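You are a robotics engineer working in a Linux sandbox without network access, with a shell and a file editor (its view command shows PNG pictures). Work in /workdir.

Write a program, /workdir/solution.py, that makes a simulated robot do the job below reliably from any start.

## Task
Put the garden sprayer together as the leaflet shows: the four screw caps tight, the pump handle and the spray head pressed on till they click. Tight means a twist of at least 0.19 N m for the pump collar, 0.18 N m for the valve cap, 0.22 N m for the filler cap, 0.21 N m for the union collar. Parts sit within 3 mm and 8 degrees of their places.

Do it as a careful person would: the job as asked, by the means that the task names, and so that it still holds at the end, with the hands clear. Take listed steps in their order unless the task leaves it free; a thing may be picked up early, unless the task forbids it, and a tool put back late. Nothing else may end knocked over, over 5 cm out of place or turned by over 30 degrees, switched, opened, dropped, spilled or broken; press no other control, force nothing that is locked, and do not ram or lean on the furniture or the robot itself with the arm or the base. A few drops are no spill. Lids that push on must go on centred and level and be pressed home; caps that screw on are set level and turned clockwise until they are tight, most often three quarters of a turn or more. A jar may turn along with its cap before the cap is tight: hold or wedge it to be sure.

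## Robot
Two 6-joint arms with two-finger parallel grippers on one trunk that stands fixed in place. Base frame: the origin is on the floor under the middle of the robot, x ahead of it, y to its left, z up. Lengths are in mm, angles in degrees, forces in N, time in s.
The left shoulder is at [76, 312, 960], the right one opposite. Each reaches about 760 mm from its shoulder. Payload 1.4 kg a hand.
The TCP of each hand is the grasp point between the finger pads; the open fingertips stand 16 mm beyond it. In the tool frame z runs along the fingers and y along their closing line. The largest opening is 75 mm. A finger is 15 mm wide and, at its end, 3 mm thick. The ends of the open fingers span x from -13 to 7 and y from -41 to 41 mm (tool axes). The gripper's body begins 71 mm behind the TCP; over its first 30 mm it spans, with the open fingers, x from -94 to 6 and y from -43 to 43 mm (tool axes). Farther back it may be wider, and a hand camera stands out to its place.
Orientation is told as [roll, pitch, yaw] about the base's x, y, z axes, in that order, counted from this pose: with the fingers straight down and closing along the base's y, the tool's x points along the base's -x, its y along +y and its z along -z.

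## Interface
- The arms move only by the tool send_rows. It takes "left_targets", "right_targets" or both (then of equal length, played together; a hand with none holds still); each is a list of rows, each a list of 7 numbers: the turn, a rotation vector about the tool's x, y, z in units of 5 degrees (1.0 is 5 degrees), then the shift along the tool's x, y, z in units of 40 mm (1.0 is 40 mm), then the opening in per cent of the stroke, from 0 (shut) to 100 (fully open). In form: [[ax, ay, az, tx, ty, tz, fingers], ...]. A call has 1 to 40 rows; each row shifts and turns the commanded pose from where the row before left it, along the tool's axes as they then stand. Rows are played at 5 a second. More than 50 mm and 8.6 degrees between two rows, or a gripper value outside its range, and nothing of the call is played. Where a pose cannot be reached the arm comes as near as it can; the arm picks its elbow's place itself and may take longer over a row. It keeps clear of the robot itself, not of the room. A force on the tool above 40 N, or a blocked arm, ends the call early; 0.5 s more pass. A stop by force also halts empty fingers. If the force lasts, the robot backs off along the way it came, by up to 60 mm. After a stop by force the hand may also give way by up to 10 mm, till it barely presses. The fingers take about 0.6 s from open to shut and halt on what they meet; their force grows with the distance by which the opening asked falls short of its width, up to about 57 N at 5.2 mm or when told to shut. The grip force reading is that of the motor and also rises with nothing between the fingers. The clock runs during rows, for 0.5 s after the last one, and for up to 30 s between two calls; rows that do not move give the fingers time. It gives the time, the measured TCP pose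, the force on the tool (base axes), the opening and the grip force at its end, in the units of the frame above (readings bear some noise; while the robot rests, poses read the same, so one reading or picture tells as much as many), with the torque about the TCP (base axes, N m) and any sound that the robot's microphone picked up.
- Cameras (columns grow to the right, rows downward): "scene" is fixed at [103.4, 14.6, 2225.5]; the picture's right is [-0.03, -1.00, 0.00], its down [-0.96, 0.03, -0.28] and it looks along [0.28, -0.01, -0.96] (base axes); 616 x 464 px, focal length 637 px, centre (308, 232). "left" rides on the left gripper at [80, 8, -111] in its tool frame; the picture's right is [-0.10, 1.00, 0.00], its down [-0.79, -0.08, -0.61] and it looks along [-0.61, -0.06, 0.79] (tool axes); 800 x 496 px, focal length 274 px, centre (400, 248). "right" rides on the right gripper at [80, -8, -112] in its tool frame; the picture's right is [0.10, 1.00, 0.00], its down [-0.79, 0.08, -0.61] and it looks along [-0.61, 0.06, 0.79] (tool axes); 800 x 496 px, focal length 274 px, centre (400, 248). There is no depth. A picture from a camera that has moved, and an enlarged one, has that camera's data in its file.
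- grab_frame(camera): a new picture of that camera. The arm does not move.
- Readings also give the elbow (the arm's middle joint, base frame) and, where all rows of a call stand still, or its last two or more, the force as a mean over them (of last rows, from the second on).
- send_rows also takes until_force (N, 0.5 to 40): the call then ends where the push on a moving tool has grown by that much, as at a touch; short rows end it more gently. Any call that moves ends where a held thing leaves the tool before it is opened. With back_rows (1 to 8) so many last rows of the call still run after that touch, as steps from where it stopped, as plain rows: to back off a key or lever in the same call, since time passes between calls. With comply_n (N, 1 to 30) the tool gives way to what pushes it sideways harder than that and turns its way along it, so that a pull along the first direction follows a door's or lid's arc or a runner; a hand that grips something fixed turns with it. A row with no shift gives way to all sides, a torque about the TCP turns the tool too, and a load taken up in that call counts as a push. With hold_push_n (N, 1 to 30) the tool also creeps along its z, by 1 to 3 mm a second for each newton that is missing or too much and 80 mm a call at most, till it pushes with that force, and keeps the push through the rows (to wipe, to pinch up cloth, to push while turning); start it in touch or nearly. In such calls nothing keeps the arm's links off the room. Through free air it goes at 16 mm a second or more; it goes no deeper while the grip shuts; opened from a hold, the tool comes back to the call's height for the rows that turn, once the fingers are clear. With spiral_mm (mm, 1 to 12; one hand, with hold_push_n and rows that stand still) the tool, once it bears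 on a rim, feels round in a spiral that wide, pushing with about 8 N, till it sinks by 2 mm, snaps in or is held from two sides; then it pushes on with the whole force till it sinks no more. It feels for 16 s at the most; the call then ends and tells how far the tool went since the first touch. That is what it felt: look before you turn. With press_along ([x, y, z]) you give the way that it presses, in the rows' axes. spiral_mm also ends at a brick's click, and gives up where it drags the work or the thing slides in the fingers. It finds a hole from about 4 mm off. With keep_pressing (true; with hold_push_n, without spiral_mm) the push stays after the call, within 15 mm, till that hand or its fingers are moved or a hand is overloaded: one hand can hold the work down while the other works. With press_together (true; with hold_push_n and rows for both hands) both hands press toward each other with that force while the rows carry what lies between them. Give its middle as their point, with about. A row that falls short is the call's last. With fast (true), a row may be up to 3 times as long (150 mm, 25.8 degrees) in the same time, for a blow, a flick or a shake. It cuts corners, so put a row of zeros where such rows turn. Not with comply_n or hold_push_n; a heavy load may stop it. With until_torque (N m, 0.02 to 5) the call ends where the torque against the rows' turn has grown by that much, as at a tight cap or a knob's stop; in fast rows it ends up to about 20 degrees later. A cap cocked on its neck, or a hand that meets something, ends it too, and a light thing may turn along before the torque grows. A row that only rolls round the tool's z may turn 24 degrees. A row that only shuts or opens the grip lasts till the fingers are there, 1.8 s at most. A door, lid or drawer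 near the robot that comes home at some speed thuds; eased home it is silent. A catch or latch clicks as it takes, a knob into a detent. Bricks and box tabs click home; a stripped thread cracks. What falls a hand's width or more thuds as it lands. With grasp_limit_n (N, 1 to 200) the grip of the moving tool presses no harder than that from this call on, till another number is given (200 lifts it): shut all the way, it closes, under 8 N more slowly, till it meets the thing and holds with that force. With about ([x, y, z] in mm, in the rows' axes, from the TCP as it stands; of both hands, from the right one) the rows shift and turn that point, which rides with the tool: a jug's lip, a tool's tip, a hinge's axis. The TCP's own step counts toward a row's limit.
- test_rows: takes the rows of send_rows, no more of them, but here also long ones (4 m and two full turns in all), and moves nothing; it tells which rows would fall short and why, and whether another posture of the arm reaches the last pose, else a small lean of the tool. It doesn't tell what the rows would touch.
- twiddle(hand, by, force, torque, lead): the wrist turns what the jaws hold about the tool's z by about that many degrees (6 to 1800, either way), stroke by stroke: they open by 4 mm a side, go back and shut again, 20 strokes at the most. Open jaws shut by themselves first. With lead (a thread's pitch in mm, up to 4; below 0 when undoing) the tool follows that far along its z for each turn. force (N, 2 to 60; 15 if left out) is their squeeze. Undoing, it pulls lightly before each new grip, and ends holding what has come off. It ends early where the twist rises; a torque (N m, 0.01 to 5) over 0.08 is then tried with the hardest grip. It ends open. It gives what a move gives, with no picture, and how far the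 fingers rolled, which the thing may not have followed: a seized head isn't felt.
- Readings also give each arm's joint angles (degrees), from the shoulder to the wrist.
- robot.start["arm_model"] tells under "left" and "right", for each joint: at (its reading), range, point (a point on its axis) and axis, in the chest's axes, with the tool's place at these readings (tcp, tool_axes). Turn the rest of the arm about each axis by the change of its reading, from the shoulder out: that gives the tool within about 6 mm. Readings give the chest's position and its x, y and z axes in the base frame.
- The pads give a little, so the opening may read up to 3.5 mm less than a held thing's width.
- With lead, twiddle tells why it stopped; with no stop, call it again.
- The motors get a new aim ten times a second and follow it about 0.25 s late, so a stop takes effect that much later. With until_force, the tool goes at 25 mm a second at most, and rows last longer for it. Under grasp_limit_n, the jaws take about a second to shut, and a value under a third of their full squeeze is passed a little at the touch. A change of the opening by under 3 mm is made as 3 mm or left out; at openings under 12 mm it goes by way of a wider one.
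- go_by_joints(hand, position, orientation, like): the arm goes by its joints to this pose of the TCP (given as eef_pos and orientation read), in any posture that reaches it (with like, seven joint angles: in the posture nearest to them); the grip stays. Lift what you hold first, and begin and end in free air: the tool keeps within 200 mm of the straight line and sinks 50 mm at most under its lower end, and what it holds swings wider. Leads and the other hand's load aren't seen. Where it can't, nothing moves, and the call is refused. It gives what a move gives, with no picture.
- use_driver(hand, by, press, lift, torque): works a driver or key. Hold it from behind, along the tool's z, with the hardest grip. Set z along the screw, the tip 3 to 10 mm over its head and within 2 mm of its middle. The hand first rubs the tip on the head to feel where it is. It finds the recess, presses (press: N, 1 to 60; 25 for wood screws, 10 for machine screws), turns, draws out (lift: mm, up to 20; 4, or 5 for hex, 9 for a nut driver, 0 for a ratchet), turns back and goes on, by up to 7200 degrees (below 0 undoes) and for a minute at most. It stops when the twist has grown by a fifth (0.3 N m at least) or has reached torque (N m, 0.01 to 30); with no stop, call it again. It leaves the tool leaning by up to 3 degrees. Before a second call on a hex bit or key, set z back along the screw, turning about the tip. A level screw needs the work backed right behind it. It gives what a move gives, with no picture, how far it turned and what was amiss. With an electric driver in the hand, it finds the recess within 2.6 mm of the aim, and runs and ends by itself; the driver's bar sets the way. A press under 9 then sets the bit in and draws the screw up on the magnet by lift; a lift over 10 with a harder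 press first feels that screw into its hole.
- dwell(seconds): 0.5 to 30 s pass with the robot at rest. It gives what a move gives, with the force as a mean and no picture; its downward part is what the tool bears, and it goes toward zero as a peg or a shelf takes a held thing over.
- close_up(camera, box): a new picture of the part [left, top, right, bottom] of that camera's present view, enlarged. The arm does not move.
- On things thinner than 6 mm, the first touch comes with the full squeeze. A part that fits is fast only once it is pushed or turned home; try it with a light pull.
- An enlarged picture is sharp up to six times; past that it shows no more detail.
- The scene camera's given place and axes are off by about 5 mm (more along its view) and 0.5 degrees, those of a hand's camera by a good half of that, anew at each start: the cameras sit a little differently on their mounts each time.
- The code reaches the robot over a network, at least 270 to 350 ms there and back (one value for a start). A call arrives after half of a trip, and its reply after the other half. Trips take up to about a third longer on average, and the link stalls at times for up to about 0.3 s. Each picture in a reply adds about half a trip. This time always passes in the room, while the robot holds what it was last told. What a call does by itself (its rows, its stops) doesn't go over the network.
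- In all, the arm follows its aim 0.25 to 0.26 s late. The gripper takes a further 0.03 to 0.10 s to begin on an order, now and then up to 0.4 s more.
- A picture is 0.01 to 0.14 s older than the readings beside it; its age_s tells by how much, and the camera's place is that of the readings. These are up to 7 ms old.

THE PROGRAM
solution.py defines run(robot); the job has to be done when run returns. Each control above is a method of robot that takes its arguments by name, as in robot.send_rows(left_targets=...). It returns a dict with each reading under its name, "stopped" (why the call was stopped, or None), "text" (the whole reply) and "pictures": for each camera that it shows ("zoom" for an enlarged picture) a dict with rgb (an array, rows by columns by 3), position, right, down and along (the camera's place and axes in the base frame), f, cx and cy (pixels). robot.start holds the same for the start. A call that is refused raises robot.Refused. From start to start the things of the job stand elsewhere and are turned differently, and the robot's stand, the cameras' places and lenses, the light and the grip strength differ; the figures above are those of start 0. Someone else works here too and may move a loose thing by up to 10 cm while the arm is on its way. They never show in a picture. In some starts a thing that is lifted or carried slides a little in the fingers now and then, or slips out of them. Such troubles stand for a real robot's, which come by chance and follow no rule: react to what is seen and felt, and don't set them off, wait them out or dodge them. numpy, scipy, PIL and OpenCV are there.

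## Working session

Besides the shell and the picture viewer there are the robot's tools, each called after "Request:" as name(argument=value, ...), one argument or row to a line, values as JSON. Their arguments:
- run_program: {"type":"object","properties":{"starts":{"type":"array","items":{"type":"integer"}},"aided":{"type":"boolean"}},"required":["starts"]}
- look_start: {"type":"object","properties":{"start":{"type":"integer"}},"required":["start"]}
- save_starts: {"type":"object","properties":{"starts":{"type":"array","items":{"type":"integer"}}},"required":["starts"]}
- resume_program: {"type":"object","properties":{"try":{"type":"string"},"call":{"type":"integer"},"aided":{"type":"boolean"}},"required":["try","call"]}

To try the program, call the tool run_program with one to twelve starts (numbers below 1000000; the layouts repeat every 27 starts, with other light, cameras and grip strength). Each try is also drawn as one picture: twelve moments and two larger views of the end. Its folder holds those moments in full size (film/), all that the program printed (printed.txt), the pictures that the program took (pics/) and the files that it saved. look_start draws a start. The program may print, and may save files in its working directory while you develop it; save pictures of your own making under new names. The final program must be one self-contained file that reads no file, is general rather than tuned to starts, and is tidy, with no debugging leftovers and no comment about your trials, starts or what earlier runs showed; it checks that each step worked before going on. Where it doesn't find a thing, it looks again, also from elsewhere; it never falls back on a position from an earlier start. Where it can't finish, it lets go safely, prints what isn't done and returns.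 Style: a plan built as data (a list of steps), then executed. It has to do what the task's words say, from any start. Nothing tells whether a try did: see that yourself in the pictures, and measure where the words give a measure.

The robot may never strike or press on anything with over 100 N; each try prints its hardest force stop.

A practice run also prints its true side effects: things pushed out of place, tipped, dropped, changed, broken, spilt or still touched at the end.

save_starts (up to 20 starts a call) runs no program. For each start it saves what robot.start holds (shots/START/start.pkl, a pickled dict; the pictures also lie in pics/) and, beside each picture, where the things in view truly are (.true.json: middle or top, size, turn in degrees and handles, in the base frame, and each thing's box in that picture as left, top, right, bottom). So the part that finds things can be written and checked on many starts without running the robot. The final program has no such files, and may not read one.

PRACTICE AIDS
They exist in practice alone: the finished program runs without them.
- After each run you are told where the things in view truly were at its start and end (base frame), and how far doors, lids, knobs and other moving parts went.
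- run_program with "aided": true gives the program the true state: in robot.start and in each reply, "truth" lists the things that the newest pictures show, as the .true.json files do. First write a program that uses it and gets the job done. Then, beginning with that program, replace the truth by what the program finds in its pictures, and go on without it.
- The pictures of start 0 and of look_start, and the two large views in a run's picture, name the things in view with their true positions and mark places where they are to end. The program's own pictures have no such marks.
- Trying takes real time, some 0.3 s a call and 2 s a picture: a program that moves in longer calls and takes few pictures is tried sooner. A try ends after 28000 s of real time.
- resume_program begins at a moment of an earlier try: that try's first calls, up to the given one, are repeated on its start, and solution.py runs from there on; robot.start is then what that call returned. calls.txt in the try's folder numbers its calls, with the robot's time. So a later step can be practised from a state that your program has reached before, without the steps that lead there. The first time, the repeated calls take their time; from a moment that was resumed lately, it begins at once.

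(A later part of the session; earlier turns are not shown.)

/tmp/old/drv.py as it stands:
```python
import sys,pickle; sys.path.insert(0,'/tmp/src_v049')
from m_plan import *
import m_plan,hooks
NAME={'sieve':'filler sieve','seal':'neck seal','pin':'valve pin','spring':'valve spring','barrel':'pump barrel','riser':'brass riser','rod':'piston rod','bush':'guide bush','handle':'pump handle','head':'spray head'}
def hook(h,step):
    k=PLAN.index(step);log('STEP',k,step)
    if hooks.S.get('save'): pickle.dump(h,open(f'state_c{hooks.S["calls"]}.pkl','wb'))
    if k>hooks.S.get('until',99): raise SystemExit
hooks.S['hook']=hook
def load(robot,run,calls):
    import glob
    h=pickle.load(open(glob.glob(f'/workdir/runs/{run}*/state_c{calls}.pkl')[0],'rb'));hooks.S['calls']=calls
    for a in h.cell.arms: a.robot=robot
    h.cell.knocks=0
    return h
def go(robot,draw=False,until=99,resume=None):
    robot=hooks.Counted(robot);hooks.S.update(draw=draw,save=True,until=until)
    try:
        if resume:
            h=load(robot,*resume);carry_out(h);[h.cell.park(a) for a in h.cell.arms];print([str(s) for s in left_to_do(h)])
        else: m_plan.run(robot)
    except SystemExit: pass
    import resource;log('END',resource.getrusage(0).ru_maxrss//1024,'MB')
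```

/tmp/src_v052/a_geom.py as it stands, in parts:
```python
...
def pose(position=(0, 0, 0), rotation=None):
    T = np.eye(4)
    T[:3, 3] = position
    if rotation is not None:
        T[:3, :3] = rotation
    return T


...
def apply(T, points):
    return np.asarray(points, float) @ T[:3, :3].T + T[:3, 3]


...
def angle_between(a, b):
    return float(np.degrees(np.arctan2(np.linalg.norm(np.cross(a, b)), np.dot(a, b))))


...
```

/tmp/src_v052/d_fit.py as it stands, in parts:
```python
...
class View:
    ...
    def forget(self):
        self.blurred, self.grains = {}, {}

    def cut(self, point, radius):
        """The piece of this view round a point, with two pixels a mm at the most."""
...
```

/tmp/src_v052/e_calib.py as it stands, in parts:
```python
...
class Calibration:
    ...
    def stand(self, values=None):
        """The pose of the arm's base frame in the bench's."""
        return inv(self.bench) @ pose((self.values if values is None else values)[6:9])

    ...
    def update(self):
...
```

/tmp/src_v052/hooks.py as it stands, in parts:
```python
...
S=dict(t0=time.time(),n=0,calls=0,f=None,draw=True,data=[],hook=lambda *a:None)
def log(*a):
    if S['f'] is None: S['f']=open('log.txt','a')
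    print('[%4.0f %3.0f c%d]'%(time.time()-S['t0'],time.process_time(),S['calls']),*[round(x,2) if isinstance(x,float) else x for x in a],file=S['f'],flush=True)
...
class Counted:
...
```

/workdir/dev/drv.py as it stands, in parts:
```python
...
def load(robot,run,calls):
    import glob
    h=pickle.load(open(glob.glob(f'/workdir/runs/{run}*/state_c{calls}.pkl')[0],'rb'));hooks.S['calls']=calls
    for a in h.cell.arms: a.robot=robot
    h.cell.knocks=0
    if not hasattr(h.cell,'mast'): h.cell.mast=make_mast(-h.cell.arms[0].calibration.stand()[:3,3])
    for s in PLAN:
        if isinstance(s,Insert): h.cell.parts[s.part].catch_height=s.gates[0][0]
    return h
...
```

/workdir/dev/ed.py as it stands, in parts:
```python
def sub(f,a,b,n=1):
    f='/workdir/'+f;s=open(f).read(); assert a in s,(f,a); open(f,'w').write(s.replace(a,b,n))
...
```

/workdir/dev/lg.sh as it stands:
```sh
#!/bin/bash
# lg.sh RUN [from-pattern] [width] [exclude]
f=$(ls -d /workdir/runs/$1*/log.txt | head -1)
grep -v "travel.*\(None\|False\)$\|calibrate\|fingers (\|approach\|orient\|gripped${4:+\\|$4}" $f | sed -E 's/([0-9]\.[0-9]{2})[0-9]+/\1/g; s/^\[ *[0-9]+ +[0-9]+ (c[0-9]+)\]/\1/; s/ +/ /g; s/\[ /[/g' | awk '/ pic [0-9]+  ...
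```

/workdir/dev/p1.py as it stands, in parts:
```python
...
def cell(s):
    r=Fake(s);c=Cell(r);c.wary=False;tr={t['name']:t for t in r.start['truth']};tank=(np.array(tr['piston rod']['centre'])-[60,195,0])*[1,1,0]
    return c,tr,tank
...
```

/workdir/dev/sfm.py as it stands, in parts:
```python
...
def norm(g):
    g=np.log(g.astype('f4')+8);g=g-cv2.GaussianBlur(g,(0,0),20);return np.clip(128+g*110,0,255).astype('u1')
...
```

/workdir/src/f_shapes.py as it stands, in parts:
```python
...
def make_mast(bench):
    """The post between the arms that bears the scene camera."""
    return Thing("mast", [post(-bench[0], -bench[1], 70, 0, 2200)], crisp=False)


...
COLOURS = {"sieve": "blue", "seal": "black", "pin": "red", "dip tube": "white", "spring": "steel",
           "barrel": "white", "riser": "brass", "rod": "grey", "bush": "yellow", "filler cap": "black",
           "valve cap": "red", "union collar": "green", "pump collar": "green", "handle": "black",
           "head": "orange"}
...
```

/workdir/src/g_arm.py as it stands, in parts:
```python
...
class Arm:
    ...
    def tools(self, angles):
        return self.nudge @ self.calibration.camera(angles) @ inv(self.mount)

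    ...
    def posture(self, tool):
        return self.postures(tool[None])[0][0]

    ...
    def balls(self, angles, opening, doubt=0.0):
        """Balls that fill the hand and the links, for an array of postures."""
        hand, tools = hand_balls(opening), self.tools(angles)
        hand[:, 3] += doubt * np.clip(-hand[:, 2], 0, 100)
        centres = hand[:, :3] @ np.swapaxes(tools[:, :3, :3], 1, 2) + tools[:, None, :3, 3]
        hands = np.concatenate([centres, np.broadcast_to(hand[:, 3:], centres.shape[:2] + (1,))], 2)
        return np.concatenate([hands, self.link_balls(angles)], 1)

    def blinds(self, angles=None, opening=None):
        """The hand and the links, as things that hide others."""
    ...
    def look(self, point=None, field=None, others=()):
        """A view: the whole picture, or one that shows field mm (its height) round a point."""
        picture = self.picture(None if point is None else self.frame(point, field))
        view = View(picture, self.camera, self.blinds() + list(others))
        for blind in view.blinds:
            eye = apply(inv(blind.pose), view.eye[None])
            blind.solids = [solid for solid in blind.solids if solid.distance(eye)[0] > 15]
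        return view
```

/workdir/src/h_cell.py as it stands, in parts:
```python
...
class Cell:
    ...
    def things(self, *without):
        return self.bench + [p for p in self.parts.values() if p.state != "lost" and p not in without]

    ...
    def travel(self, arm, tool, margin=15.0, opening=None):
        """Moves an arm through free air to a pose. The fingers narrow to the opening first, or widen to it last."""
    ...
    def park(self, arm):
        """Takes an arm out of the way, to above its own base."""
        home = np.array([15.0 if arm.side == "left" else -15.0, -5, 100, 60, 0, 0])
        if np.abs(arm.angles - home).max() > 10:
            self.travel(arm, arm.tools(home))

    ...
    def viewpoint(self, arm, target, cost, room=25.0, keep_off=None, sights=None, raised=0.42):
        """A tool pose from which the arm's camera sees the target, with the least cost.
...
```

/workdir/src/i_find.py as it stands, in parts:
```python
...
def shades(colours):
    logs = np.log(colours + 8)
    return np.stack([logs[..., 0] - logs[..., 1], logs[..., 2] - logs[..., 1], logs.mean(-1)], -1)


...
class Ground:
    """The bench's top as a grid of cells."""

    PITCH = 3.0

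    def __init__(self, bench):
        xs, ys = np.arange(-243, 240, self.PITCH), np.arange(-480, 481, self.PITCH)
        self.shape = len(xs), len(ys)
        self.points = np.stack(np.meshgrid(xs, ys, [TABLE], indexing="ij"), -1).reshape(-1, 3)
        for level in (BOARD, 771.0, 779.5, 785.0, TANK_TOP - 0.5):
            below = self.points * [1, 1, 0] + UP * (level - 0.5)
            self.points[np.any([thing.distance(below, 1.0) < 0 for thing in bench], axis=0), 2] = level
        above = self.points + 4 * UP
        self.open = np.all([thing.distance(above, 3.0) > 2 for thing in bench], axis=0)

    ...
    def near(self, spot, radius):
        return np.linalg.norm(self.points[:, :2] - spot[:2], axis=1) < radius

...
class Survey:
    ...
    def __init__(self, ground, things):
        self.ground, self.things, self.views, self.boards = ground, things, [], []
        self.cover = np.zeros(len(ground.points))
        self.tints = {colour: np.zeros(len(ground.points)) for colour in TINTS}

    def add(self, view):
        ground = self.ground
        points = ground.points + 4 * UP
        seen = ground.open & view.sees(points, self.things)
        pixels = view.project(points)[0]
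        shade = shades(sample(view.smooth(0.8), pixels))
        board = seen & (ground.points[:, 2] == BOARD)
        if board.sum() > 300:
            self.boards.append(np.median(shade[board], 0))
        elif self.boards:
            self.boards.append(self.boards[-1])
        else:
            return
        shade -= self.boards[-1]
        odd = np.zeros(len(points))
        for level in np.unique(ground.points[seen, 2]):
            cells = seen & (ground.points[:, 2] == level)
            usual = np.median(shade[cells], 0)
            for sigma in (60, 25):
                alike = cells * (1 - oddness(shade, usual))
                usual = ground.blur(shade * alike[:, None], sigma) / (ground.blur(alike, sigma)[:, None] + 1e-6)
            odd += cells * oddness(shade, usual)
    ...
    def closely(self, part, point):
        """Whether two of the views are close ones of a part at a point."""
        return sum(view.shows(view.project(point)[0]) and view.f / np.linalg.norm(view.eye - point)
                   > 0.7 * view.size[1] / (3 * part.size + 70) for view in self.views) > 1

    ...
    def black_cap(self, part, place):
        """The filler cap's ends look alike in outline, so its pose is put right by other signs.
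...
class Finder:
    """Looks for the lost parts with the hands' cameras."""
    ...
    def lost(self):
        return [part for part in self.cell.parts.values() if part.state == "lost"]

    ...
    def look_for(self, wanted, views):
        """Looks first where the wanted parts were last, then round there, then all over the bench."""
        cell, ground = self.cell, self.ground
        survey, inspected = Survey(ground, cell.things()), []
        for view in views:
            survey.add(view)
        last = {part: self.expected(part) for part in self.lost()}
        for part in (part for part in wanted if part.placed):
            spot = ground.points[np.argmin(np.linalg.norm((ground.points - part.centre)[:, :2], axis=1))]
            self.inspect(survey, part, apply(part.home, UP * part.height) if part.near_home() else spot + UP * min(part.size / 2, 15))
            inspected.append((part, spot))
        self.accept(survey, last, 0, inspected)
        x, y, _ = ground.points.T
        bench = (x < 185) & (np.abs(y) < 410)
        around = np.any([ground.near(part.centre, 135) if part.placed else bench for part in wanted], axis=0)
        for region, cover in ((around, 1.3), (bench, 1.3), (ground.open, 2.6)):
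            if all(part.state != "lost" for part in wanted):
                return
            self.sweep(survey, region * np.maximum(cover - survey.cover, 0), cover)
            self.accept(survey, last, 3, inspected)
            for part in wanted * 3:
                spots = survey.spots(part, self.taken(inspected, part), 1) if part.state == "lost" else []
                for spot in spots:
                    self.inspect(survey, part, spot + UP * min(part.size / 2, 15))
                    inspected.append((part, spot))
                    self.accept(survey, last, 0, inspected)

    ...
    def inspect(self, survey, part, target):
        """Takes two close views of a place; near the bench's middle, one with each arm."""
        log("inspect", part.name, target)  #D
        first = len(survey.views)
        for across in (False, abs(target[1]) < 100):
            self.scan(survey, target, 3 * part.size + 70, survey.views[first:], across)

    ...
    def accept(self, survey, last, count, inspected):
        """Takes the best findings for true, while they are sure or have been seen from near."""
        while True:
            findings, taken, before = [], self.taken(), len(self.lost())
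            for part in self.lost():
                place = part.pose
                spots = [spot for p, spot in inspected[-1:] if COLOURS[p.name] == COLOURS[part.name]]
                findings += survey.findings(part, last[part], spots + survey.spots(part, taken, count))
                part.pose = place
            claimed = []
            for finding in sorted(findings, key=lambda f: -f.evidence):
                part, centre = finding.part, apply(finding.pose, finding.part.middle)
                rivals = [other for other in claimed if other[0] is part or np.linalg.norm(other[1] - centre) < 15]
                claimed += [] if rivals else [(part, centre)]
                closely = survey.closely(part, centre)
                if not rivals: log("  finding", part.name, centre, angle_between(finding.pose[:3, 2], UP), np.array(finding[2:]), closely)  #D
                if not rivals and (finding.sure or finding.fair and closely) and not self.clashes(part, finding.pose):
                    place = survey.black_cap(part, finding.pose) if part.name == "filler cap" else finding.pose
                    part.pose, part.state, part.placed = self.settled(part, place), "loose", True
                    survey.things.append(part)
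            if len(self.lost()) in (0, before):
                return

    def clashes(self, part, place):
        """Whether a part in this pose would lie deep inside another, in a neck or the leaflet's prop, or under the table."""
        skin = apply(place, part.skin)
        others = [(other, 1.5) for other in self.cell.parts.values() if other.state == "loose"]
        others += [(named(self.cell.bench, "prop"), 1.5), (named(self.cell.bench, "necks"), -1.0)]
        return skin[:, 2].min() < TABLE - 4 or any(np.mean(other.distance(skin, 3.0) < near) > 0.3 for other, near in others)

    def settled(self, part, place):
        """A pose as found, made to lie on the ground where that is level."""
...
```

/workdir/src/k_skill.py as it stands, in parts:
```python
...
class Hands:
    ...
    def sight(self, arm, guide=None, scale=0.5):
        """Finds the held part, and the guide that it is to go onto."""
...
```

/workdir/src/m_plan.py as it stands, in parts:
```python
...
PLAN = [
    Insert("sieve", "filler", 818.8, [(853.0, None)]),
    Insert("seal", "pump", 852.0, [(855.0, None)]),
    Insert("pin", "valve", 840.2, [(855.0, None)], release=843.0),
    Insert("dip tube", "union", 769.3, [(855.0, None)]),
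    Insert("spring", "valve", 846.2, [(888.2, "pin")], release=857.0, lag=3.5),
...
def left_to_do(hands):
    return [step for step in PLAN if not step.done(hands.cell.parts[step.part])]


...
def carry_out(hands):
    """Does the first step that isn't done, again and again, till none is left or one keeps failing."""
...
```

Request:
resume_program(
  try="052_start14",
  call=1512,
  aided=true,
)

```text
start 14: the program crashed; ended at 3108 s after 4 calls; force stops 0; side effects: none; picture: runs/055_start14/film.png
truly, at the start (base frame, mm): neck seal middle [337.0, -36.0, 768.0], turned 31.0 degrees; pump barrel middle [635.0, 231.0, 808.0], turned -165.0 degrees; piston rod middle [610.0, 112.0, 832.0], turned -90.0 degrees; guide bush middle [501.0, 208.0, 770.0], turned -119.0 degrees; valve pin middle [512.0, 150.0, 786.0], turned -77.0 degrees; valve spring middle [557.0, 66.0, 772.0], turned 16.0 degrees; filler sieve middle [443.0, -53.0, 783.0], turned -110.0 degrees; dip tube middle [610.0, -273.0, 811.0], turned -90.0 degrees; brass riser middle [570.0, -242.0, 793.0], turned 0.0 degrees; pump collar middle [352.0, 208.0, 783.0], turned -174.0 degrees; pump handle middle [430.0, 154.0, 777.0], turned -2.0 degrees; valve cap middle [366.0, 101.0, 775.0], turned 117.0 degrees; filler cap middle [503.0, -229.0, 774.0], turned 85.0 degrees; union collar middle [348.0, -116.0, 778.0], turned -32.0 degrees; spray head middle [441.0, -305.0, 773.0], turned -34.0 degrees; green tube middle [432.0, -684.0, 754.0]
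truly, at the end (base frame, mm): neck seal middle [551.0, -84.0, 858.0], turned 6.0 degrees; pump barrel middle [552.0, -84.0, 826.0], turned -141.0 degrees; piston rod middle [552.0, -84.0, 854.0], turned -122.0 degrees; guide bush middle [552.0, -84.0, 873.0], turned -141.0 degrees; valve pin middle [582.0, -8.0, 863.0], turned -71.0 degrees; valve spring middle [645.0, 20.0, 768.0], turned -132.0 degrees; filler sieve middle [521.0, -8.0, 840.0], turned -101.0 degrees; dip tube middle [552.0, -160.0, 818.0], turned -94.0 degrees; brass riser middle [552.0, -160.0, 889.0], turned 125.0 degrees; pump collar middle [352.0, 208.0, 783.0], turned -174.0 degrees; pump handle middle [430.0, 154.0, 777.0], turned -2.0 degrees; valve cap middle [366.0, 101.0, 775.0], turned 117.0 degrees; filler cap middle [521.0, -8.0, 863.0], turned 178.0 degrees; union collar middle [552.0, -160.0, 906.0], turned -46.0 degrees; spray head middle [441.0, -305.0, 773.0], turned -34.0 degrees; green tube middle [432.0, -684.0, 754.0]
Traceback (most recent call last):
  File "solution.py", line 8, in run
    go(robot,draw=True,resume=('052_start14',1512))
    ~~^^^^^^^^^^^^^^^^^^^^^^^^^^^^^^^^^^^^^^^^^^^^^
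  File "/workdir/dev/drv.py", line 23, in go
    h=load(robot,*resume);carry_out(h);[h.cell.park(a) for a in h.cell.arms];print([str(s) for s in left_to_do(h)])
                          ~~~~~~~~~^^^
  File "/workdir/src/m_plan.py", line 58, in carry_out
    step.do(hands, hands.cell.parts[step.part])
    ~~~~~~~^^^^^^^^^^^^^^^^^^^^^^^^^^^^^^^^^^^^
  File "/workdir/src/l_steps.py", line 39, in do
    hands.find(part)
    ~~~~~~~~~~^^^^^^
  File "/workdir/src/k_skill.py", line 37, in find
    self.finder.search([part])
    ~~~~~~~~~~~~~~~~~~^^^^^^^^
  File "/workdir/src/i_find.py", line 323, in search
    self.look_for(wanted, views)
    ~~~~~~~~~~~~~^^^^^^^^^^^^^^^
  File "/workdir/src/i_find.py", line 343, in look_for
    last = {part: self.expected(part) for part in self.lost()}
                  ~~~~~~~~~~~~~^^^^^^
  File "/workdir/src/i_find.py", line 334, in expected
    places += [pose([*part.home[:2, 3], height], upright) for height in (part.home[2, 3], part.catch_height)]
                                                                                          ^^^^^^^^^^^^^^^^^
AttributeError: 'Part' object has no attribute 'catch_height'. Did you mean: 'clear_height'?
```

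```bash
cd /workdir; cat > solution.py <<'E'
import sys,os; sys.path.insert(0,'/workdir/dev')
from drv import *
import i_find
def run(robot):
    robot=hooks.Counted(robot);hooks.S.update(draw=True,save=False)
    h=load(robot,'052_start14',1512)
    PLAN[:]=[p for p in PLAN if isinstance(p,Insert) and p.part=='union collar']
    accept=i_find.Finder.accept;n=[0]
    def accepting(self,survey,last,count,inspected):
        n[0]+=1
        if n[0]==1:
            for v in survey.views: v.forget()
            pickle.dump((h,survey,last,inspected),open('survey.pkl','wb'))
        accept(self,survey,last,count,inspected)
        if n[0]==1 and h.cell.parts['union collar'].state=='lost': raise SystemExit
    i_find.Finder.accept=accepting
    try: carry_out(h)
    except SystemExit: pass
    log('END',left_to_do(h))
E
```

```text
(no output)
```

Request:
resume_program(
  try="052_start14",
  call=1512,
  aided=true,
)

```text
start 14: the program ran to its end; ended at 3124 s after 10 calls; force stops 0; side effects: none; picture: runs/056_start14/film.png
truly, at the start (base frame, mm): neck seal middle [337.0, -36.0, 768.0], turned 31.0 degrees; pump barrel middle [635.0, 231.0, 808.0], turned -165.0 degrees; piston rod middle [610.0, 112.0, 832.0], turned -90.0 degrees; guide bush middle [501.0, 208.0, 770.0], turned -119.0 degrees; valve pin middle [512.0, 150.0, 786.0], turned -77.0 degrees; valve spring middle [557.0, 66.0, 772.0], turned 16.0 degrees; filler sieve middle [443.0, -53.0, 783.0], turned -110.0 degrees; dip tube middle [610.0, -273.0, 811.0], turned -90.0 degrees; brass riser middle [570.0, -242.0, 793.0], turned 0.0 degrees; pump collar middle [352.0, 208.0, 783.0], turned -174.0 degrees; pump handle middle [430.0, 154.0, 777.0], turned -2.0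 degrees; valve cap middle [366.0, 101.0, 775.0], turned 117.0 degrees; filler cap middle [503.0, -229.0, 774.0], turned 85.0 degrees; union collar middle [348.0, -116.0, 778.0], turned -32.0 degrees; spray head middle [441.0, -305.0, 773.0], turned -34.0 degrees; green tube middle [432.0, -684.0, 754.0]
truly, at the end (base frame, mm): neck seal middle [551.0, -84.0, 858.0], turned 6.0 degrees; pump barrel middle [552.0, -84.0, 826.0], turned -141.0 degrees; piston rod middle [552.0, -84.0, 854.0], turned -122.0 degrees; guide bush middle [552.0, -84.0, 873.0], turned -141.0 degrees; valve pin middle [582.0, -8.0, 863.0], turned -71.0 degrees; dip tube middle [552.0, -160.0, 818.0], turned -94.0 degrees; brass riser middle [552.0, -160.0, 889.0], turned 125.0 degrees; pump collar middle [352.0, 208.0, 783.0], turned -174.0 degrees; pump handle middle [430.0, 154.0, 777.0], turned -2.0 degrees; valve cap middle [366.0, 101.0, 775.0], turned 117.0 degrees; filler cap middle [521.0, -8.0, 863.0], turned 178.0 degrees; union collar middle [552.0, -160.0, 906.0], turned -46.0 degrees; spray head middle [441.0, -305.0, 773.0], turned -34.0 degrees; sprayer tank middle [551.0, -84.0, 809.0], turned -90.0 degrees; leaflet middle [752.0, -83.0, 895.0], turned -90.0 degrees; garden sprayer board middle [595.0, -83.0, 773.0], turned -90.0 degrees
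```

```bash
cd /workdir; dev/lg.sh 056_start14 | cut -c1-170 | head -30
```

```text
c1512 STEP 0 fit the union collar
c1516 inspect union collar [0. -76. 885.3]
c1522 finding union collar [0.78 -77.53 906.28] 20.79 [8.97 0.43 0.77 0. ] False #2
c1522 finding spring [41.63 76.57 905.91] 4.29 [0.01 0.13 0.05 0. ] False
c1522 END [<l_steps.Insert object at 0x7f0b2f5958b0>]
```

```bash
cd /workdir; python - <<'E'
import pickle,sys,cv2
sys.path.insert(0,'/workdir/dev');sys.path.insert(0,'/workdir/src')
from m_plan import *
h,s,last,ins=pickle.load(open('runs/056_start14/survey.pkl','rb'))
cv2.imwrite('/tmp/a.jpg',np.hstack([cv2.resize(v.rgb,(560,347))[...,::-1] for v in s.views]))
for v in s.views: print(v.eye, v.f)
E
```

```text
[ 79.86 183.16 994.26] 1000.9
```

View /tmp/a.jpg

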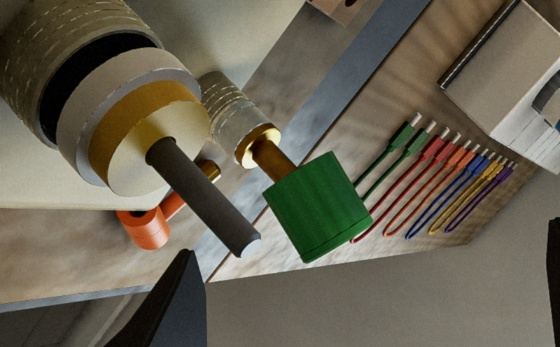

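```bash
cd /workdir/dev; sed -n '1,55p' ../src/d_fit.py | grep -n "class View" -A22; cat f9.py | head -40
```

```text
10:class View:
11-    """A picture and the best known pose of its camera. Its blinds hide things in it alone."""
12-
13-    def __init__(self, picture, place, blinds=()):
14-        self.rgb, self.f = picture["rgb"], picture["f"]
15-        self.middle = np.array([picture["cx"], picture["cy"]])
16-        self.size = np.array(self.rgb.shape[1::-1])
17-        self.pose, self.blinds, self.heed = place, list(blinds), 1.0
18-        self.forget()
19-
20-    @property
21-    def eye(self):
22-        return self.pose[:3, 3]
23-
24-    def project(self, points):
25-        p = apply(inv(self.pose), points)
26-        return self.middle + self.f * p[..., :2] / np.maximum(p[..., 2:], 1e-3), p[..., 2]
27-
28-    def rays(self, pixels):
29-        flat = (np.asarray(pixels, float) - self.middle) / self.f
30-        return np.concatenate([flat, np.ones(flat.shape[:-1] + (1,))], -1) @ self.pose[:3, :3].T
31-
32-    def shows(self, pixels, border=3):
from f5 import *
import sv as SV
os.chdir('/tmp')
sets=[(data,s) for s in (214,190,191,184,206,207,198,178,192,212)]+[(SV.data,int(f.split('start')[1].split('/')[0])) for f in sorted(glob.glob('/workdir/runs/02[3-5]_start*/data.pkl'))]
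for fn,s in sets[int(sys.argv[1])::2]:
    D=fn(s);t0=time.time()
    if 'finder' not in D:
        D['finder']=D['f'];D['survey']=type('x',(),dict(views=D['views']))
    c,F,sv=fresh(D)
    last={part:[pose(STANDS[name]) for name in STANDS if name==part.name] for part in F.lost()}
    F.accept(sv,last,0,[]);F.accept(sv,last,3,[]);row=[]
    for n,p in c.parts.items():
        ce,tilt=tp(D,n)
        if p.state=='lost': row.append(n+':LOST')
        else:
            d=np.linalg.norm(p.centre-ce);a=angle_between(p.axis,UP);da=min(abs(a-tilt),abs(180-a-tilt) if p.reversible else 999)
            if d>3 or da>4: row.append('%s:d%.1f t%.0f/%.0f'%(n,d,a,tilt))
    print(s,'%.0fs'%(time.time()-t0),' | '.join(row),flush=True)
```

```bash
cd /workdir/dev; cat > /tmp/e4.py <<'E'
from ed import *
sub('src/d_fit.py','''    def __init__(self, picture, place, blinds=()):
''','''    def __init__(self, picture, place, blinds=(), camera=None):
''')
sub('src/d_fit.py','''        self.pose, self.blinds, self.heed = place, list(blinds), 1.0
''','''        self.pose, self.blinds, self.camera, self.heed = place, list(blinds), camera, 1.0
''')
sub('src/g_arm.py','''self.blinds() + list(others))
''','''self.blinds() + list(others), self.side)
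''')
sub('src/i_find.py','''    """The bench's top as a grid of cells."""
''','''    """The bench's top as a grid of cells, and the board's shade as each camera saw it last."""
''')
sub('src/i_find.py','''        self.shape = len(xs), len(ys)
''','''        self.shape, self.shades = (len(xs), len(ys)), {}
''')
cut('src/i_find.py','''        if board.sum() > 300:''','''        shade -= self.boards[-1]''','''        if board.sum() > 300:
            ground.shades[view.camera] = np.median(shade[board], 0)
        elif view.camera not in ground.shades:
            return
        self.boards.append(ground.shades[view.camera])
''')
cut('src/i_find.py','''    @property
    def fair(self):''','''    @property
    def sure(self)''','''    @property
    def likely(self):
        least_colour = np.interp(self.surplus, [0.2, 0.4], [0.33, 0.18])
        return self.surplus > 0.06 and self.colour > least_colour and self.evidence > 0

    @property
    def fair(self):
        return self.likely and self.parallax > 12

''')
sub('src/i_find.py','''        self.accept(survey, last, 0, inspected)
        x, y, _''','''        self.conclude(survey, last, 0, inspected)
        x, y, _''')
sub('src/i_find.py','''            self.accept(survey, last, 3, inspected)
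''','''            self.conclude(survey, last, 3, inspected)
''')
sub('src/i_find.py','''                    self.accept(survey, last, 0, inspected)

    def scan(''','''                    self.conclude(survey, last, 0, inspected)

    def conclude(self, survey, last, count, inspected):
        """Accepts what has been found. A part that has strayed, and is only likely somewhere, gets a closer look there."""
        for finding in self.accept(survey, last, count, inspected):
            part = finding.part
            if part.placed and part.state == "lost" and len(last[part]) < 6:
                last[part].append(finding.pose)
                self.inspect(survey, part, apply(finding.pose, part.middle))
                self.accept(survey, last, 0, inspected)

    def scan(''')
cut('src/i_find.py','''        """Takes the best findings for true''','''    def clashes(''','''        """Takes the best findings for true, while they are sure or have been seen from near. Tells the other likely ones."""
        while True:
            findings, taken, before = [], self.taken(), len(self.lost())
            for part in self.lost():
                place = part.pose
                spots = [spot for p, spot in inspected[-1:] if COLOURS[p.name] == COLOURS[part.name]]
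                findings += survey.findings(part, last[part], spots + survey.spots(part, taken, count))
                part.pose = place
            claimed, likely = [], []
            for finding in sorted(findings, key=lambda f: -f.evidence):
                part, centre = finding.part, apply(finding.pose, finding.part.middle)
                if any(other is part or np.linalg.norm(middle - centre) < 15 for other, middle in claimed):
                    continue
                claimed.append((part, centre))
                log("  finding", part.name, centre, angle_between(finding.pose[:3, 2], UP), np.array(finding[2:]), survey.closely(part, centre))  #D
                if self.clashes(part, finding.pose):
                    continue
                if finding.sure or finding.fair and survey.closely(part, centre):
                    place = survey.black_cap(part, finding.pose) if part.name == "filler cap" else finding.pose
                    part.pose, part.state, part.placed = self.settled(part, place), "loose", True
                    survey.things.append(part)
                elif finding.likely:
                    likely.append(finding)
            if len(self.lost()) in (0, before):
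                return likely

''')
sub('dev/drv.py','''    h.cell.knocks=0
''','''    h.cell.knocks=0
    if not hasattr(h.finder.ground,'shades'): h.finder.ground.shades={}
''')
E
PYTHONPATH=. python /tmp/e4.py; cd ..; cat > solution.py <<'E'
import sys,os; sys.path.insert(0,'/workdir/dev')
from drv import *
import i_find
def run(robot):
    robot=hooks.Counted(robot);hooks.S.update(draw=True,save=False)
    h=load(robot,'052_start14',1512)
    PLAN[:]=[p for p in PLAN if p.part=='union collar' and isinstance(p,Insert)]
    h.cell.parts['spring'].placed=False
    carry_out(h)
    log('END',left_to_do(h))
E
```

```text
(no output)
```

Request:
resume_program(
  try="052_start14",
  call=1512,
  aided=true,
)

```text
start 14: the program ran to its end; ended at 3257 s after 79 calls; force stops 0; side effects: none; picture: runs/057_start14/film.png
truly, at the start (base frame, mm): neck seal middle [337.0, -36.0, 768.0], turned 31.0 degrees; pump barrel middle [635.0, 231.0, 808.0], turned -165.0 degrees; piston rod middle [610.0, 112.0, 832.0], turned -90.0 degrees; guide bush middle [501.0, 208.0, 770.0], turned -119.0 degrees; valve pin middle [512.0, 150.0, 786.0], turned -77.0 degrees; valve spring middle [557.0, 66.0, 772.0], turned 16.0 degrees; filler sieve middle [443.0, -53.0, 783.0], turned -110.0 degrees; dip tube middle [610.0, -273.0, 811.0], turned -90.0 degrees; brass riser middle [570.0, -242.0, 793.0], turned 0.0 degrees; pump collar middle [352.0, 208.0, 783.0], turned -174.0 degrees; pump handle middle [430.0, 154.0, 777.0], turned -2.0 degrees; valve cap middle [366.0, 101.0, 775.0], turned 117.0 degrees; filler cap middle [503.0, -229.0, 774.0], turned 85.0 degrees; union collar middle [348.0, -116.0, 778.0], turned -32.0 degrees; spray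 head middle [441.0, -305.0, 773.0], turned -34.0 degrees; green tube middle [432.0, -684.0, 754.0]
truly, at the end (base frame, mm): neck seal middle [552.0, -83.0, 858.0], turned 6.0 degrees; pump barrel middle [552.0, -83.0, 826.0], turned -142.0 degrees; piston rod middle [552.0, -83.0, 854.0], turned -121.0 degrees; guide bush middle [553.0, -84.0, 873.0], turned -142.0 degrees; valve pin middle [582.0, -6.0, 863.0], turned -71.0 degrees; dip tube middle [551.0, -160.0, 818.0], turned -89.0 degrees; brass riser middle [551.0, -160.0, 889.0], turned 130.0 degrees; pump collar middle [352.0, 208.0, 783.0], turned -174.0 degrees; pump handle middle [430.0, 154.0, 777.0], turned -2.0 degrees; valve cap middle [366.0, 101.0, 775.0], turned 117.0 degrees; filler cap middle [521.0, -7.0, 863.0], turned 178.0 degrees; union collar middle [551.0, -159.0, 869.0], turned -35.0 degrees; sprayer tank middle [551.0, -83.0, 809.0], turned -90.0 degrees; garden sprayer board middle [595.0, -83.0, 773.0], turned -90.0 degrees; leaflet middle [752.0, -83.0, 895.0], turned -90.0 degrees
```

```bash
cd /workdir; dev/lg.sh 057_start14 | grep -vE 'sweep|approach' | cut -c1-150 | head -40
```

```text
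c1512 STEP 0 fit the union collar
c1516 inspect union collar [0. -76. 885.3]
c1522 finding union collar [0.7 -77.99 906.04] 21.07 [8.39 0.4 0.79 0. ] False #2
c1522 inspect union collar [0.7 -77.99 906.04]
c1529 finding union collar [1.16 -76.78 906.13] 159.28 [23.54 0.37 0.79 11.26] True #4
c1541 finding union collar [1.22 -76.58 906.52] 21.59 [45.8 0.33 0.77 87.36] True #8
c1541 finding spring [144.65 498.97 757.86] 90.22 [7.72 0.34 0.51 0. ] False
c1541 finding spring [144.65 498.97 757.86] 90.22 [7.72 0.34 0.51 0. ] False
c1541 union collar right (1.0, 16.45, 35, 7.4, 8, 31.5) 0.53 45 [13.97 25.99 93.38 9.51 2.33 8.94]
c1546 look union collar (0.95, 151) [1.04 0.95 -0.04] 0.69 nudge (1.34, 0.08) #10
c1549 look union collar (0.96, 152) [0.12 -0.03 0.27] 0.23 nudge (0.74, 0.13) #11
c1551 at grasp [-0.14 0.95 -0.99 -0.16 -0.23 -0.06]
c1559 sight (0.81, 100) (0.93, 104) off [-3.51 -0.1 934.85] guide [1.28 0.1 ] lean [-0.66 -2.51] F [-3.5 -0.6 -0.5] hand [5.43 0.41 11.03] #14
c1565 sight (0.83, 115) (0.94, 107) off [3.21 1.03 923.86] guide [1.47 0.23] lean [-0.07 0.45] F [0.1 0.4 0.5] hand [5.19 0.4 11.33] #15
c1571 sight (0.79, 114) (0.93, 106) off [1.3 -0.13 923.73] guide [1.42 0.21] lean [0.25 0.43] F [-0.1 -0.4 0.7] hand [5.2 0.33 11.3 ] #16
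c1578 sight (0.85, 125) None off [-0.57 0.14 885.15] guide None lean [0.18 0.26] F [0.9 -0.3 0.4] hand [5.33 0.21 11.19] #17
c1585 sight (0.83, 147) None off [0.18 0.34 862.88] guide None lean [-0.13 0.05] F [0.5 -0.2 1.5] hand [5.37 0.33 11.11] #18
c1586 sink 856.88 [-0.25 0.47 -1.11] [-1.4 0.1 0.7]
c1587 sink 852.6 [-1.19 -0.24 -0.07] [-1.8 -0.3 4.1]
c1591 measure union collar (0.95, 197) [0.52 -0.14 852.54] 0.93 70.04 #19
c1591 END []
```

```bash
cd /workdir; cat > solution.py <<'E'
import sys,os; sys.path.insert(0,'/workdir/dev')
from drv import *
def run(robot):
    robot=hooks.Counted(robot);hooks.S.update(draw=False,save=False)
    h=Hands(robot);cell=h.cell
    for a in cell.arms: cell.park(a)
    arm=cell.arms[0]
    mast=cell.mast;cell.mast=make_mast(np.array([-3000.,0,0]))
    try: cell.travel(arm,arm.tools(np.array([-112,-17,62,86,1.5,-18.])))
    except Trouble as t: log('TROUBLE',t)
    log('at',arm.angles);cell.mast=mast
    cell.park(arm);log('parked',arm.angles)
    cell.wary=False
    for k in range(70):
        arm=cell.arms[k%2];s=1-2*(k%2)
        target=np.array([cell.random.uniform(-243,-180),s*cell.random.uniform(100,480),765])
        def cost(sight,distance,postures): return np.abs(sight[:,2]+0.82)+np.abs(distance-290)/300+cell.random.random(len(sight))*.3
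        tool=cell.viewpoint(arm,target,cost,raised=0.25);q=arm.posture(tool)
        b=arm.balls(q[None],75)[0];own=b[-11:-7]
        d=(cdist(b[:-11,:3],own[:,:3])-b[:-11,3:]-own[:,3]).min()
        base=apply(arm.calibration.stand(),arm.chain.base)
        e=(np.linalg.norm(b[:-11,:3]-base,axis=1)-b[:-11,3]).min()
        if min(d,e-60)>70: continue
        log('GOAL',arm.side,q,'upper',round(d),'base',round(e))
        try: cell.travel(arm,tool)
        except Trouble as t: log('TROUBLE',t,arm.angles)
        try: cell.park(arm)
        except Trouble as t: log('STUCK',t)
E
```

```text
(no output)
```

Request:
run_program(
  starts=[9,3],
  aided=true,
)

```text
start 9: the program ran to its end; ended at 358 s after 125 calls; force stops 0; side effects: none; picture: runs/058_start9/film.png
truly, at the start (base frame, mm): neck seal middle [627.0, 180.0, 768.0], turned 177.0 degrees; pump barrel middle [313.0, 177.0, 808.0], turned -165.0 degrees; piston rod middle [560.0, 62.0, 832.0], turned -90.0 degrees; guide bush middle [450.0, 13.0, 770.0], turned -34.0 degrees; valve pin middle [321.0, -72.0, 786.0], turned -87.0 degrees; valve spring middle [496.0, 11.0, 772.0], turned -16.0 degrees; filler sieve middle [350.0, -169.0, 783.0], turned -22.0 degrees; dip tube middle [560.0, -323.0, 811.0], turned -90.0 degrees; brass riser middle [493.0, -416.0, 793.0], turned 1.0 degrees; pump collar middle [475.0, 132.0, 783.0], turned -90.0 degrees; pump handle middle [390.0, 132.0, 777.0], turned -90.0 degrees; valve cap middle [384.0, 21.0, 775.0], turned 105.0 degrees; filler cap middle [483.0, -283.0, 774.0], turned 23.0 degrees; union collar middle [346.0, -284.0, 778.0], turned 39.0 degrees; spray head middle [335.0, -391.0, 773.0], turned -39.0 degrees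; sprayer tank middle [500.0, -133.0, 809.0], turned -90.0 degrees
truly, at the end (base frame, mm): neck seal middle [627.0, 180.0, 768.0], turned 177.0 degrees; pump barrel middle [313.0, 177.0, 808.0], turned -165.0 degrees; piston rod middle [560.0, 62.0, 832.0], turned -90.0 degrees; guide bush middle [450.0, 13.0, 770.0], turned -34.0 degrees; valve pin middle [321.0, -72.0, 786.0], turned -87.0 degrees; valve spring middle [496.0, 11.0, 772.0], turned -16.0 degrees; filler sieve middle [350.0, -169.0, 783.0], turned -22.0 degrees; dip tube middle [560.0, -323.0, 811.0], turned -90.0 degrees; brass riser middle [493.0, -416.0, 793.0], turned 1.0 degrees; pump collar middle [475.0, 132.0, 783.0], turned -90.0 degrees; pump handle middle [390.0, 132.0, 777.0], turned -90.0 degrees; valve cap middle [384.0, 21.0, 775.0], turned 105.0 degrees; filler cap middle [483.0, -283.0, 774.0], turned 23.0 degrees; union collar middle [346.0, -284.0, 778.0], turned 39.0 degrees; spray head middle [335.0, -391.0, 773.0], turned -39.0 degrees; sprayer tank middle [500.0, -133.0, 809.0], turned -90.0 degrees

start 3: the program ran to its end; ended at 394 s after 126 calls; force stops 0; side effects: none; picture: runs/058_start3/film.png
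truly, at the start (base frame, mm): neck seal middle [365.0, 197.0, 768.0], turned -90.0 degrees; pump barrel middle [300.0, 188.0, 808.0], turned 47.0 degrees; piston rod middle [510.0, 212.0, 832.0], turned -90.0 degrees; guide bush middle [450.0, 161.0, 770.0], turned -146.0 degrees; valve pin middle [362.0, 300.0, 786.0], turned -44.0 degrees; valve spring middle [281.0, 285.0, 772.0], turned 100.0 degrees; filler sieve middle [259.0, -26.0, 783.0], turned -127.0 degrees; dip tube middle [510.0, -173.0, 811.0], turned -90.0 degrees; brass riser middle [392.0, -125.0, 793.0], turned 52.0 degrees; pump collar middle [440.0, 314.0, 783.0], turned -94.0 degrees; pump handle middle [334.0, 70.0, 777.0], turned 38.0 degrees; valve cap middle [247.0, 62.0, 775.0], turned -150.0 degrees; filler cap middle [266.0, -234.0, 774.0], turned -43.0 degrees; union collar middle [502.0, -285.0, 778.0], turned 83.0 degrees; spray head middle [372.0, -279.0, 773.0], turned 106.0 degrees; sprayer tank middle [450.0, 17.0, 809.0], turned -90.0 degrees
truly, at the end (base frame, mm): neck seal middle [365.0, 197.0, 768.0], turned -90.0 degrees; pump barrel middle [300.0, 188.0, 808.0], turned 47.0 degrees; piston rod middle [510.0, 212.0, 832.0], turned -90.0 degrees; guide bush middle [450.0, 161.0, 770.0], turned -146.0 degrees; valve pin middle [362.0, 300.0, 786.0], turned -44.0 degrees; valve spring middle [281.0, 285.0, 772.0], turned 100.0 degrees; filler sieve middle [259.0, -26.0, 783.0], turned -127.0 degrees; dip tube middle [510.0, -173.0, 811.0], turned -90.0 degrees; brass riser middle [392.0, -125.0, 793.0], turned 52.0 degrees; pump collar middle [440.0, 314.0, 783.0], turned -94.0 degrees; pump handle middle [334.0, 70.0, 777.0], turned 38.0 degrees; valve cap middle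 [247.0, 62.0, 775.0], turned -150.0 degrees; filler cap middle [266.0, -234.0, 774.0], turned -43.0 degrees; union collar middle [502.0, -285.0, 778.0], turned 83.0 degrees; spray head middle [372.0, -279.0, 773.0], turned 106.0 degrees; green plug middle [437.0, -554.0, 756.0], turned -90.0 degrees
```

```bash
cd /workdir; dev/lg.sh 058_start9 | cut -c1-110 | head -14; for s in 9 3; do dev/lg.sh 058_start$s | grep -A1 GOAL | grep -v '^--' | paste - - | awk '{r=($NF=="False")?"ok":"BAD"; sub(/c[0-9]+ travel.*/,""); print r,$0}' | sort | cut -c1-110 | awk '$1=="BAD"||++n<8'; dev/lg.sh 058_start$s | grep -c STUCK; done
```

```text
c5 travel left 1 31 [100.49 17.83] out of reach
c8 travel left 1 18 [97.84 17.49] out of reach
c11 travel left 1 17 [99.63 17.81] out of reach
c13 TROUBLE the left arm doesn't get where it should
c13 at [-45.3 -10.53 82.31 72.11 0.83 -8.54]
c14 parked [15.67 -4.97 99.95 59.95 -0.46 0.67]
c14 GOAL left [29.56 -21.34 122.76 64.52 -2.84 4.69] upper 8 base 66
c16 GOAL right [-27.88 -0.29 110.09 63.09 -3.18 -10.75] upper 52 base 129
c18 GOAL left [4.66 6.32 106.39 72.7 -17.98 1.23] upper 35 base 130
c20 GOAL right [19.89 -17.53 124.4 62.71 -24.3 -5.94] upper 9 base 70
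c22 GOAL left [9.82 -17.92 129.55 59.35 -17.36 -6.93] upper 8 base 50
c23 travel left 1 10 [17.69 2.72] out of reach
c26 travel left 1 9 [17.99 2.59] out of reach
c29 travel left 1 8 [18.71 3. ] out of reach
BAD c103 GOAL left [-11.48 -11.03 115.08 66.37 -26.36 12.56] upper 29 base 98	c105 GOAL right [-22.23 -9.96 11
BAD c107 GOAL right [14.57 -6.4 115.44 66.5 -3.26 0.06] upper 22 base 96	c109 GOAL right [-32.65 -8.18 115.02 
BAD c111 GOAL left [-24.24 -14.51 119.59 59.37 0.57 12.18] upper 36 base 94	c113 GOAL left [-13.73 1.83 105.63
BAD c115 GOAL right [-32.6 -1.29 110.4 58.19 -12.99 -12.02] upper 64 base 139	c117 GOAL left [-30.22 -3.2 111.
BAD c119 GOAL right [-19.35 -21. 127.74 49.12 -30.43 -29.07] upper 52 base 110	c121 GOAL left [-13.12 -11.98 1
BAD c123 GOAL right [-45.29 -7.13 110.68 68.45 14.57 -24.33] upper 52 base 126	
BAD c14 GOAL left [29.56 -21.34 122.76 64.52 -2.84 4.69] upper 8 base 66	c16 GOAL right [-27.88 -0.29 110.09 6
BAD c18 GOAL left [4.66 6.32 106.39 72.7 -17.98 1.23] upper 35 base 130	c20 GOAL right [19.89 -17.53 124.4 62.
BAD c22 GOAL left [9.82 -17.92 129.55 59.35 -17.36 -6.93] upper 8 base 50	
BAD c31 GOAL right [-26.56 -10.56 122.11 48.37 -19.17 -12.64] upper 57 base 108	c33 GOAL left [-24.21 -0.53 10
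BAD c36 GOAL right [-2.53 -0.84 105.89 77.75 -1.5 6.18] upper 28 base 128	c38 GOAL left [-6.16 -15.63 117.67 6
BAD c40 GOAL right [-11.35 -8.27 109.34 68.86 0.53 -0.89] upper 35 base 119	c41 GOAL left [-30.05 -16.93 117.5
BAD c43 GOAL right [-11.14 -29.65 129.55 57. -18.36 -9.78] upper 16 base 56	c45 GOAL right [-22.12 6.42 99.57 
BAD c47 GOAL left [32.28 12.73 99.61 77.46 -15.17 25.43] upper 65 base 162	c49 GOAL left [27.11 -19.92 120.43 
BAD c51 GOAL right [-13.95 0.23 110.31 75.73 9.24 -27.16] upper 42 base 127	c53 GOAL left [15.83 -18.21 121.77
BAD c55 GOAL left [-5.61 -10.04 113.25 72.21 3.39 -26.26] upper 41 base 120	c57 GOAL right [-1.74 -12.97 115.6
BAD c59 GOAL left [-22.97 -8.18 114.94 67.68 4.85 -14.45] upper 29 base 103	c61 GOAL right [-51.63 8.35 100.16
BAD c63 GOAL left [-35.4 -6.02 107.78 69.19 6.02 -9.37] upper 42 base 127	c65 GOAL right [-25.75 -5.48 115.55 
BAD c67 GOAL right [-4.33 -22.42 120.48 73.85 4.09 -5.06] upper -11 base 69	c69 GOAL right [-9.03 9.82 98.14 6
BAD c71 GOAL left [21.09 -24.8 131.2 56.31 -27.47 -19.09] upper 20 base 70	c73 GOAL right [-20.08 -23.66 123.8
BAD c75 GOAL right [-32.87 -5.43 109.32 71.56 -2.99 2.5 ] upper 28 base 117	c77 GOAL left [14.36 -13.36 115.16
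BAD c79 GOAL right [-7.38 -18.02 126.04 53.97 -21.13 -23.84] upper 43 base 99	c81 GOAL left [-9.15 -17.66 126.
BAD c83 GOAL right [1.29 -12.86 114.86 64.3 -19.62 -5.93] upper 31 base 106	c85 GOAL left [15.82 5.27 105.91 7
BAD c87 GOAL right [-27.07 -15.69 122.54 57.2 -3.95 0.14] upper 29 base 79	c89 GOAL left [0.43 -10.97 116.85 7
BAD c91 GOAL right [-42.41 6.03 101.16 79.35 21.28 -25.45] upper 55 base 150	c93 GOAL left [0.34 -17.38 120.04
BAD c95 GOAL right [-13.67 -21.18 124.49 60.92 -11.52 -19.9 ] upper 28 base 85	c97 GOAL left [-5.73 -10.34 124
BAD c99 GOAL left [14.94 6.95 100.6 79.86 -5.57 11.6 ] upper 44 base 149	c101 GOAL right [-10.21 1.52 109.25 6
0
BAD 
BAD c100 GOAL right [-6.63 -0.98 109.52 86.93 18.29 -19.25] upper 9 base 115	c102 GOAL left [21.23 -23.32 124.
BAD c104 GOAL left [20.83 0.69 106.75 81.31 -12.54 24.61] upper 36 base 132	c106 GOAL right [-1.28 -5.92 113.0
BAD c108 GOAL left [32.33 10.81 100.8 86.3 -4.79 -5.07] upper 31 base 149	c110 GOAL left [-4.58 -17.68 119.35 
BAD c112 GOAL right [-11.55 -11.38 114.52 76.93 -12.35 -8.65] upper 7 base 102	c114 GOAL left [-4.36 -24.97 12
BAD c116 GOAL right [-0.29 0.2 111.52 79.63 17.77 -41.81] upper 55 base 133	c118 GOAL left [23.58 -11.52 117.7
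BAD c120 GOAL right [-11.79 5.62 101.77 82.93 -3.98 27.47] upper 57 base 159	c122 GOAL left [-7.02 2.52 108.5 
BAD c124 GOAL right [4.52 -19.17 117.15 77.04 -9.47 -28.06] upper 31 base 117	
BAD c17 GOAL left [33.24 6.39 99.26 77.6 2.72 -17.66] upper 59 base 161	c19 GOAL right [-0.18 -11.84 110.2 88.
BAD c21 GOAL left [-7.59 -18.36 119.64 75.27 10.31 -22.15] upper 8 base 82	c23 GOAL right [5.95 -0.09 111.01 7
BAD c25 GOAL left [4.79 -9. 115.15 79.21 8.66 14.14] upper 8 base 105	c27 GOAL right [-18.11 -6.74 111.92 76.5
BAD c29 GOAL left [-2.95 -8.78 112.66 82.11 -4.58 8.34] upper 0 base 103	c31 GOAL right [12.96 -0.04 111.58 71
BAD c33 GOAL left [14.47 -16.98 116.72 74.75 2.16 34.12] upper 44 base 123	c35 GOAL right [-1.79 -5.37 112.34 
BAD c37 GOAL left [15.09 -3.85 116.66 71.32 -7.84 31.6 ] upper 43 base 114	c39 GOAL right [-34.25 -11.79 112.6
BAD c41 GOAL left [29.52 -10.76 116.51 65.27 4.89 -3.84] upper 23 base 93	c43 GOAL right [1.3 -27.27 127.53 69
BAD c55 GOAL right [4.66 -13.81 118.42 71.58 -10.19 40.93] upper 57 base 121	c57 GOAL left [-5.68 -9.43 116.58
BAD c59 GOAL right [15.15 -0.25 112.85 70.91 27.68 -10.96] upper 22 base 103	c61 GOAL left [-4.68 -7.86 113.16
BAD c64 GOAL right [-20.32 5.41 108.16 85.3 21.25 3.75] upper 15 base 130	c66 GOAL left [-7.87 -14.03 110.78 8
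BAD c68 GOAL right [-7.49 -3.31 108.89 74.95 0.64 34.42] upper 65 base 152	c70 GOAL left [-0.92 -19.01 123.64 
BAD c72 GOAL right [-5.18 -9.95 121.15 68.3 -11.87 22.24] upper 21 base 82	c74 GOAL left [5.77 -1.93 110.44 91
BAD c76 GOAL right [12.37 0.92 111.59 72.89 22.87 -28.63] upper 44 base 118	c78 GOAL left [-6.23 -11.44 112.8 
BAD c80 GOAL right [24.23 -1.63 110.48 74.89 -9.94 31.64] upper 51 base 133	c82 GOAL right [5.44 -19.13 116.61
BAD c84 GOAL left [-22.3 15.3 93.17 89.27 -22.96 32.75] upper 69 base 177	c86 GOAL right [8.95 -10. 115.17 78.
BAD c88 GOAL right [-3.65 -3.03 116.19 68.83 15.61 -28.87] upper 43 base 109	c90 GOAL left [-7.07 1.95 106.7 7
BAD c92 GOAL right [-9.48 -20.77 119.82 75.57 15.33 -34.73] upper 29 base 94	c94 GOAL left [8.91 -10.33 112.47
BAD c96 GOAL right [3.79 0.56 116.38 74.47 -14.6 15.01] upper 7 base 90	c98 GOAL left [0.73 1.66 108.82 82.59 
0
```

```bash
cd /workdir; for s in 9 3; do awk '/GOAL/{g=$0; sub(/.*GOAL/,"",g)} /would meet/&&g{print g; g=""}' runs/058_start$s/log.txt | tr -s ' ' | head; done; echo; cat runs/058_start*/log.txt | grep GOAL | awk '{print $(NF-2), $NF}' | sort -n | head -22 | tr '\n' ';'
```

```text
 left [ 9.82 -17.92 129.55 59.35 -17.36 -6.93] upper 8 base 50
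 right [ 1.3 -27.27 127.53 69.64 -36.13 5.87] upper -17 base 43

-17 43;-13 73;-11 69;-6 73;-4 85;-1 58;0 101;0 103;2 92;6 108;7 100;7 102;7 90;8 105;8 50;8 66;8 82;9 115;9 70;10 95;13 119;14 86;
```

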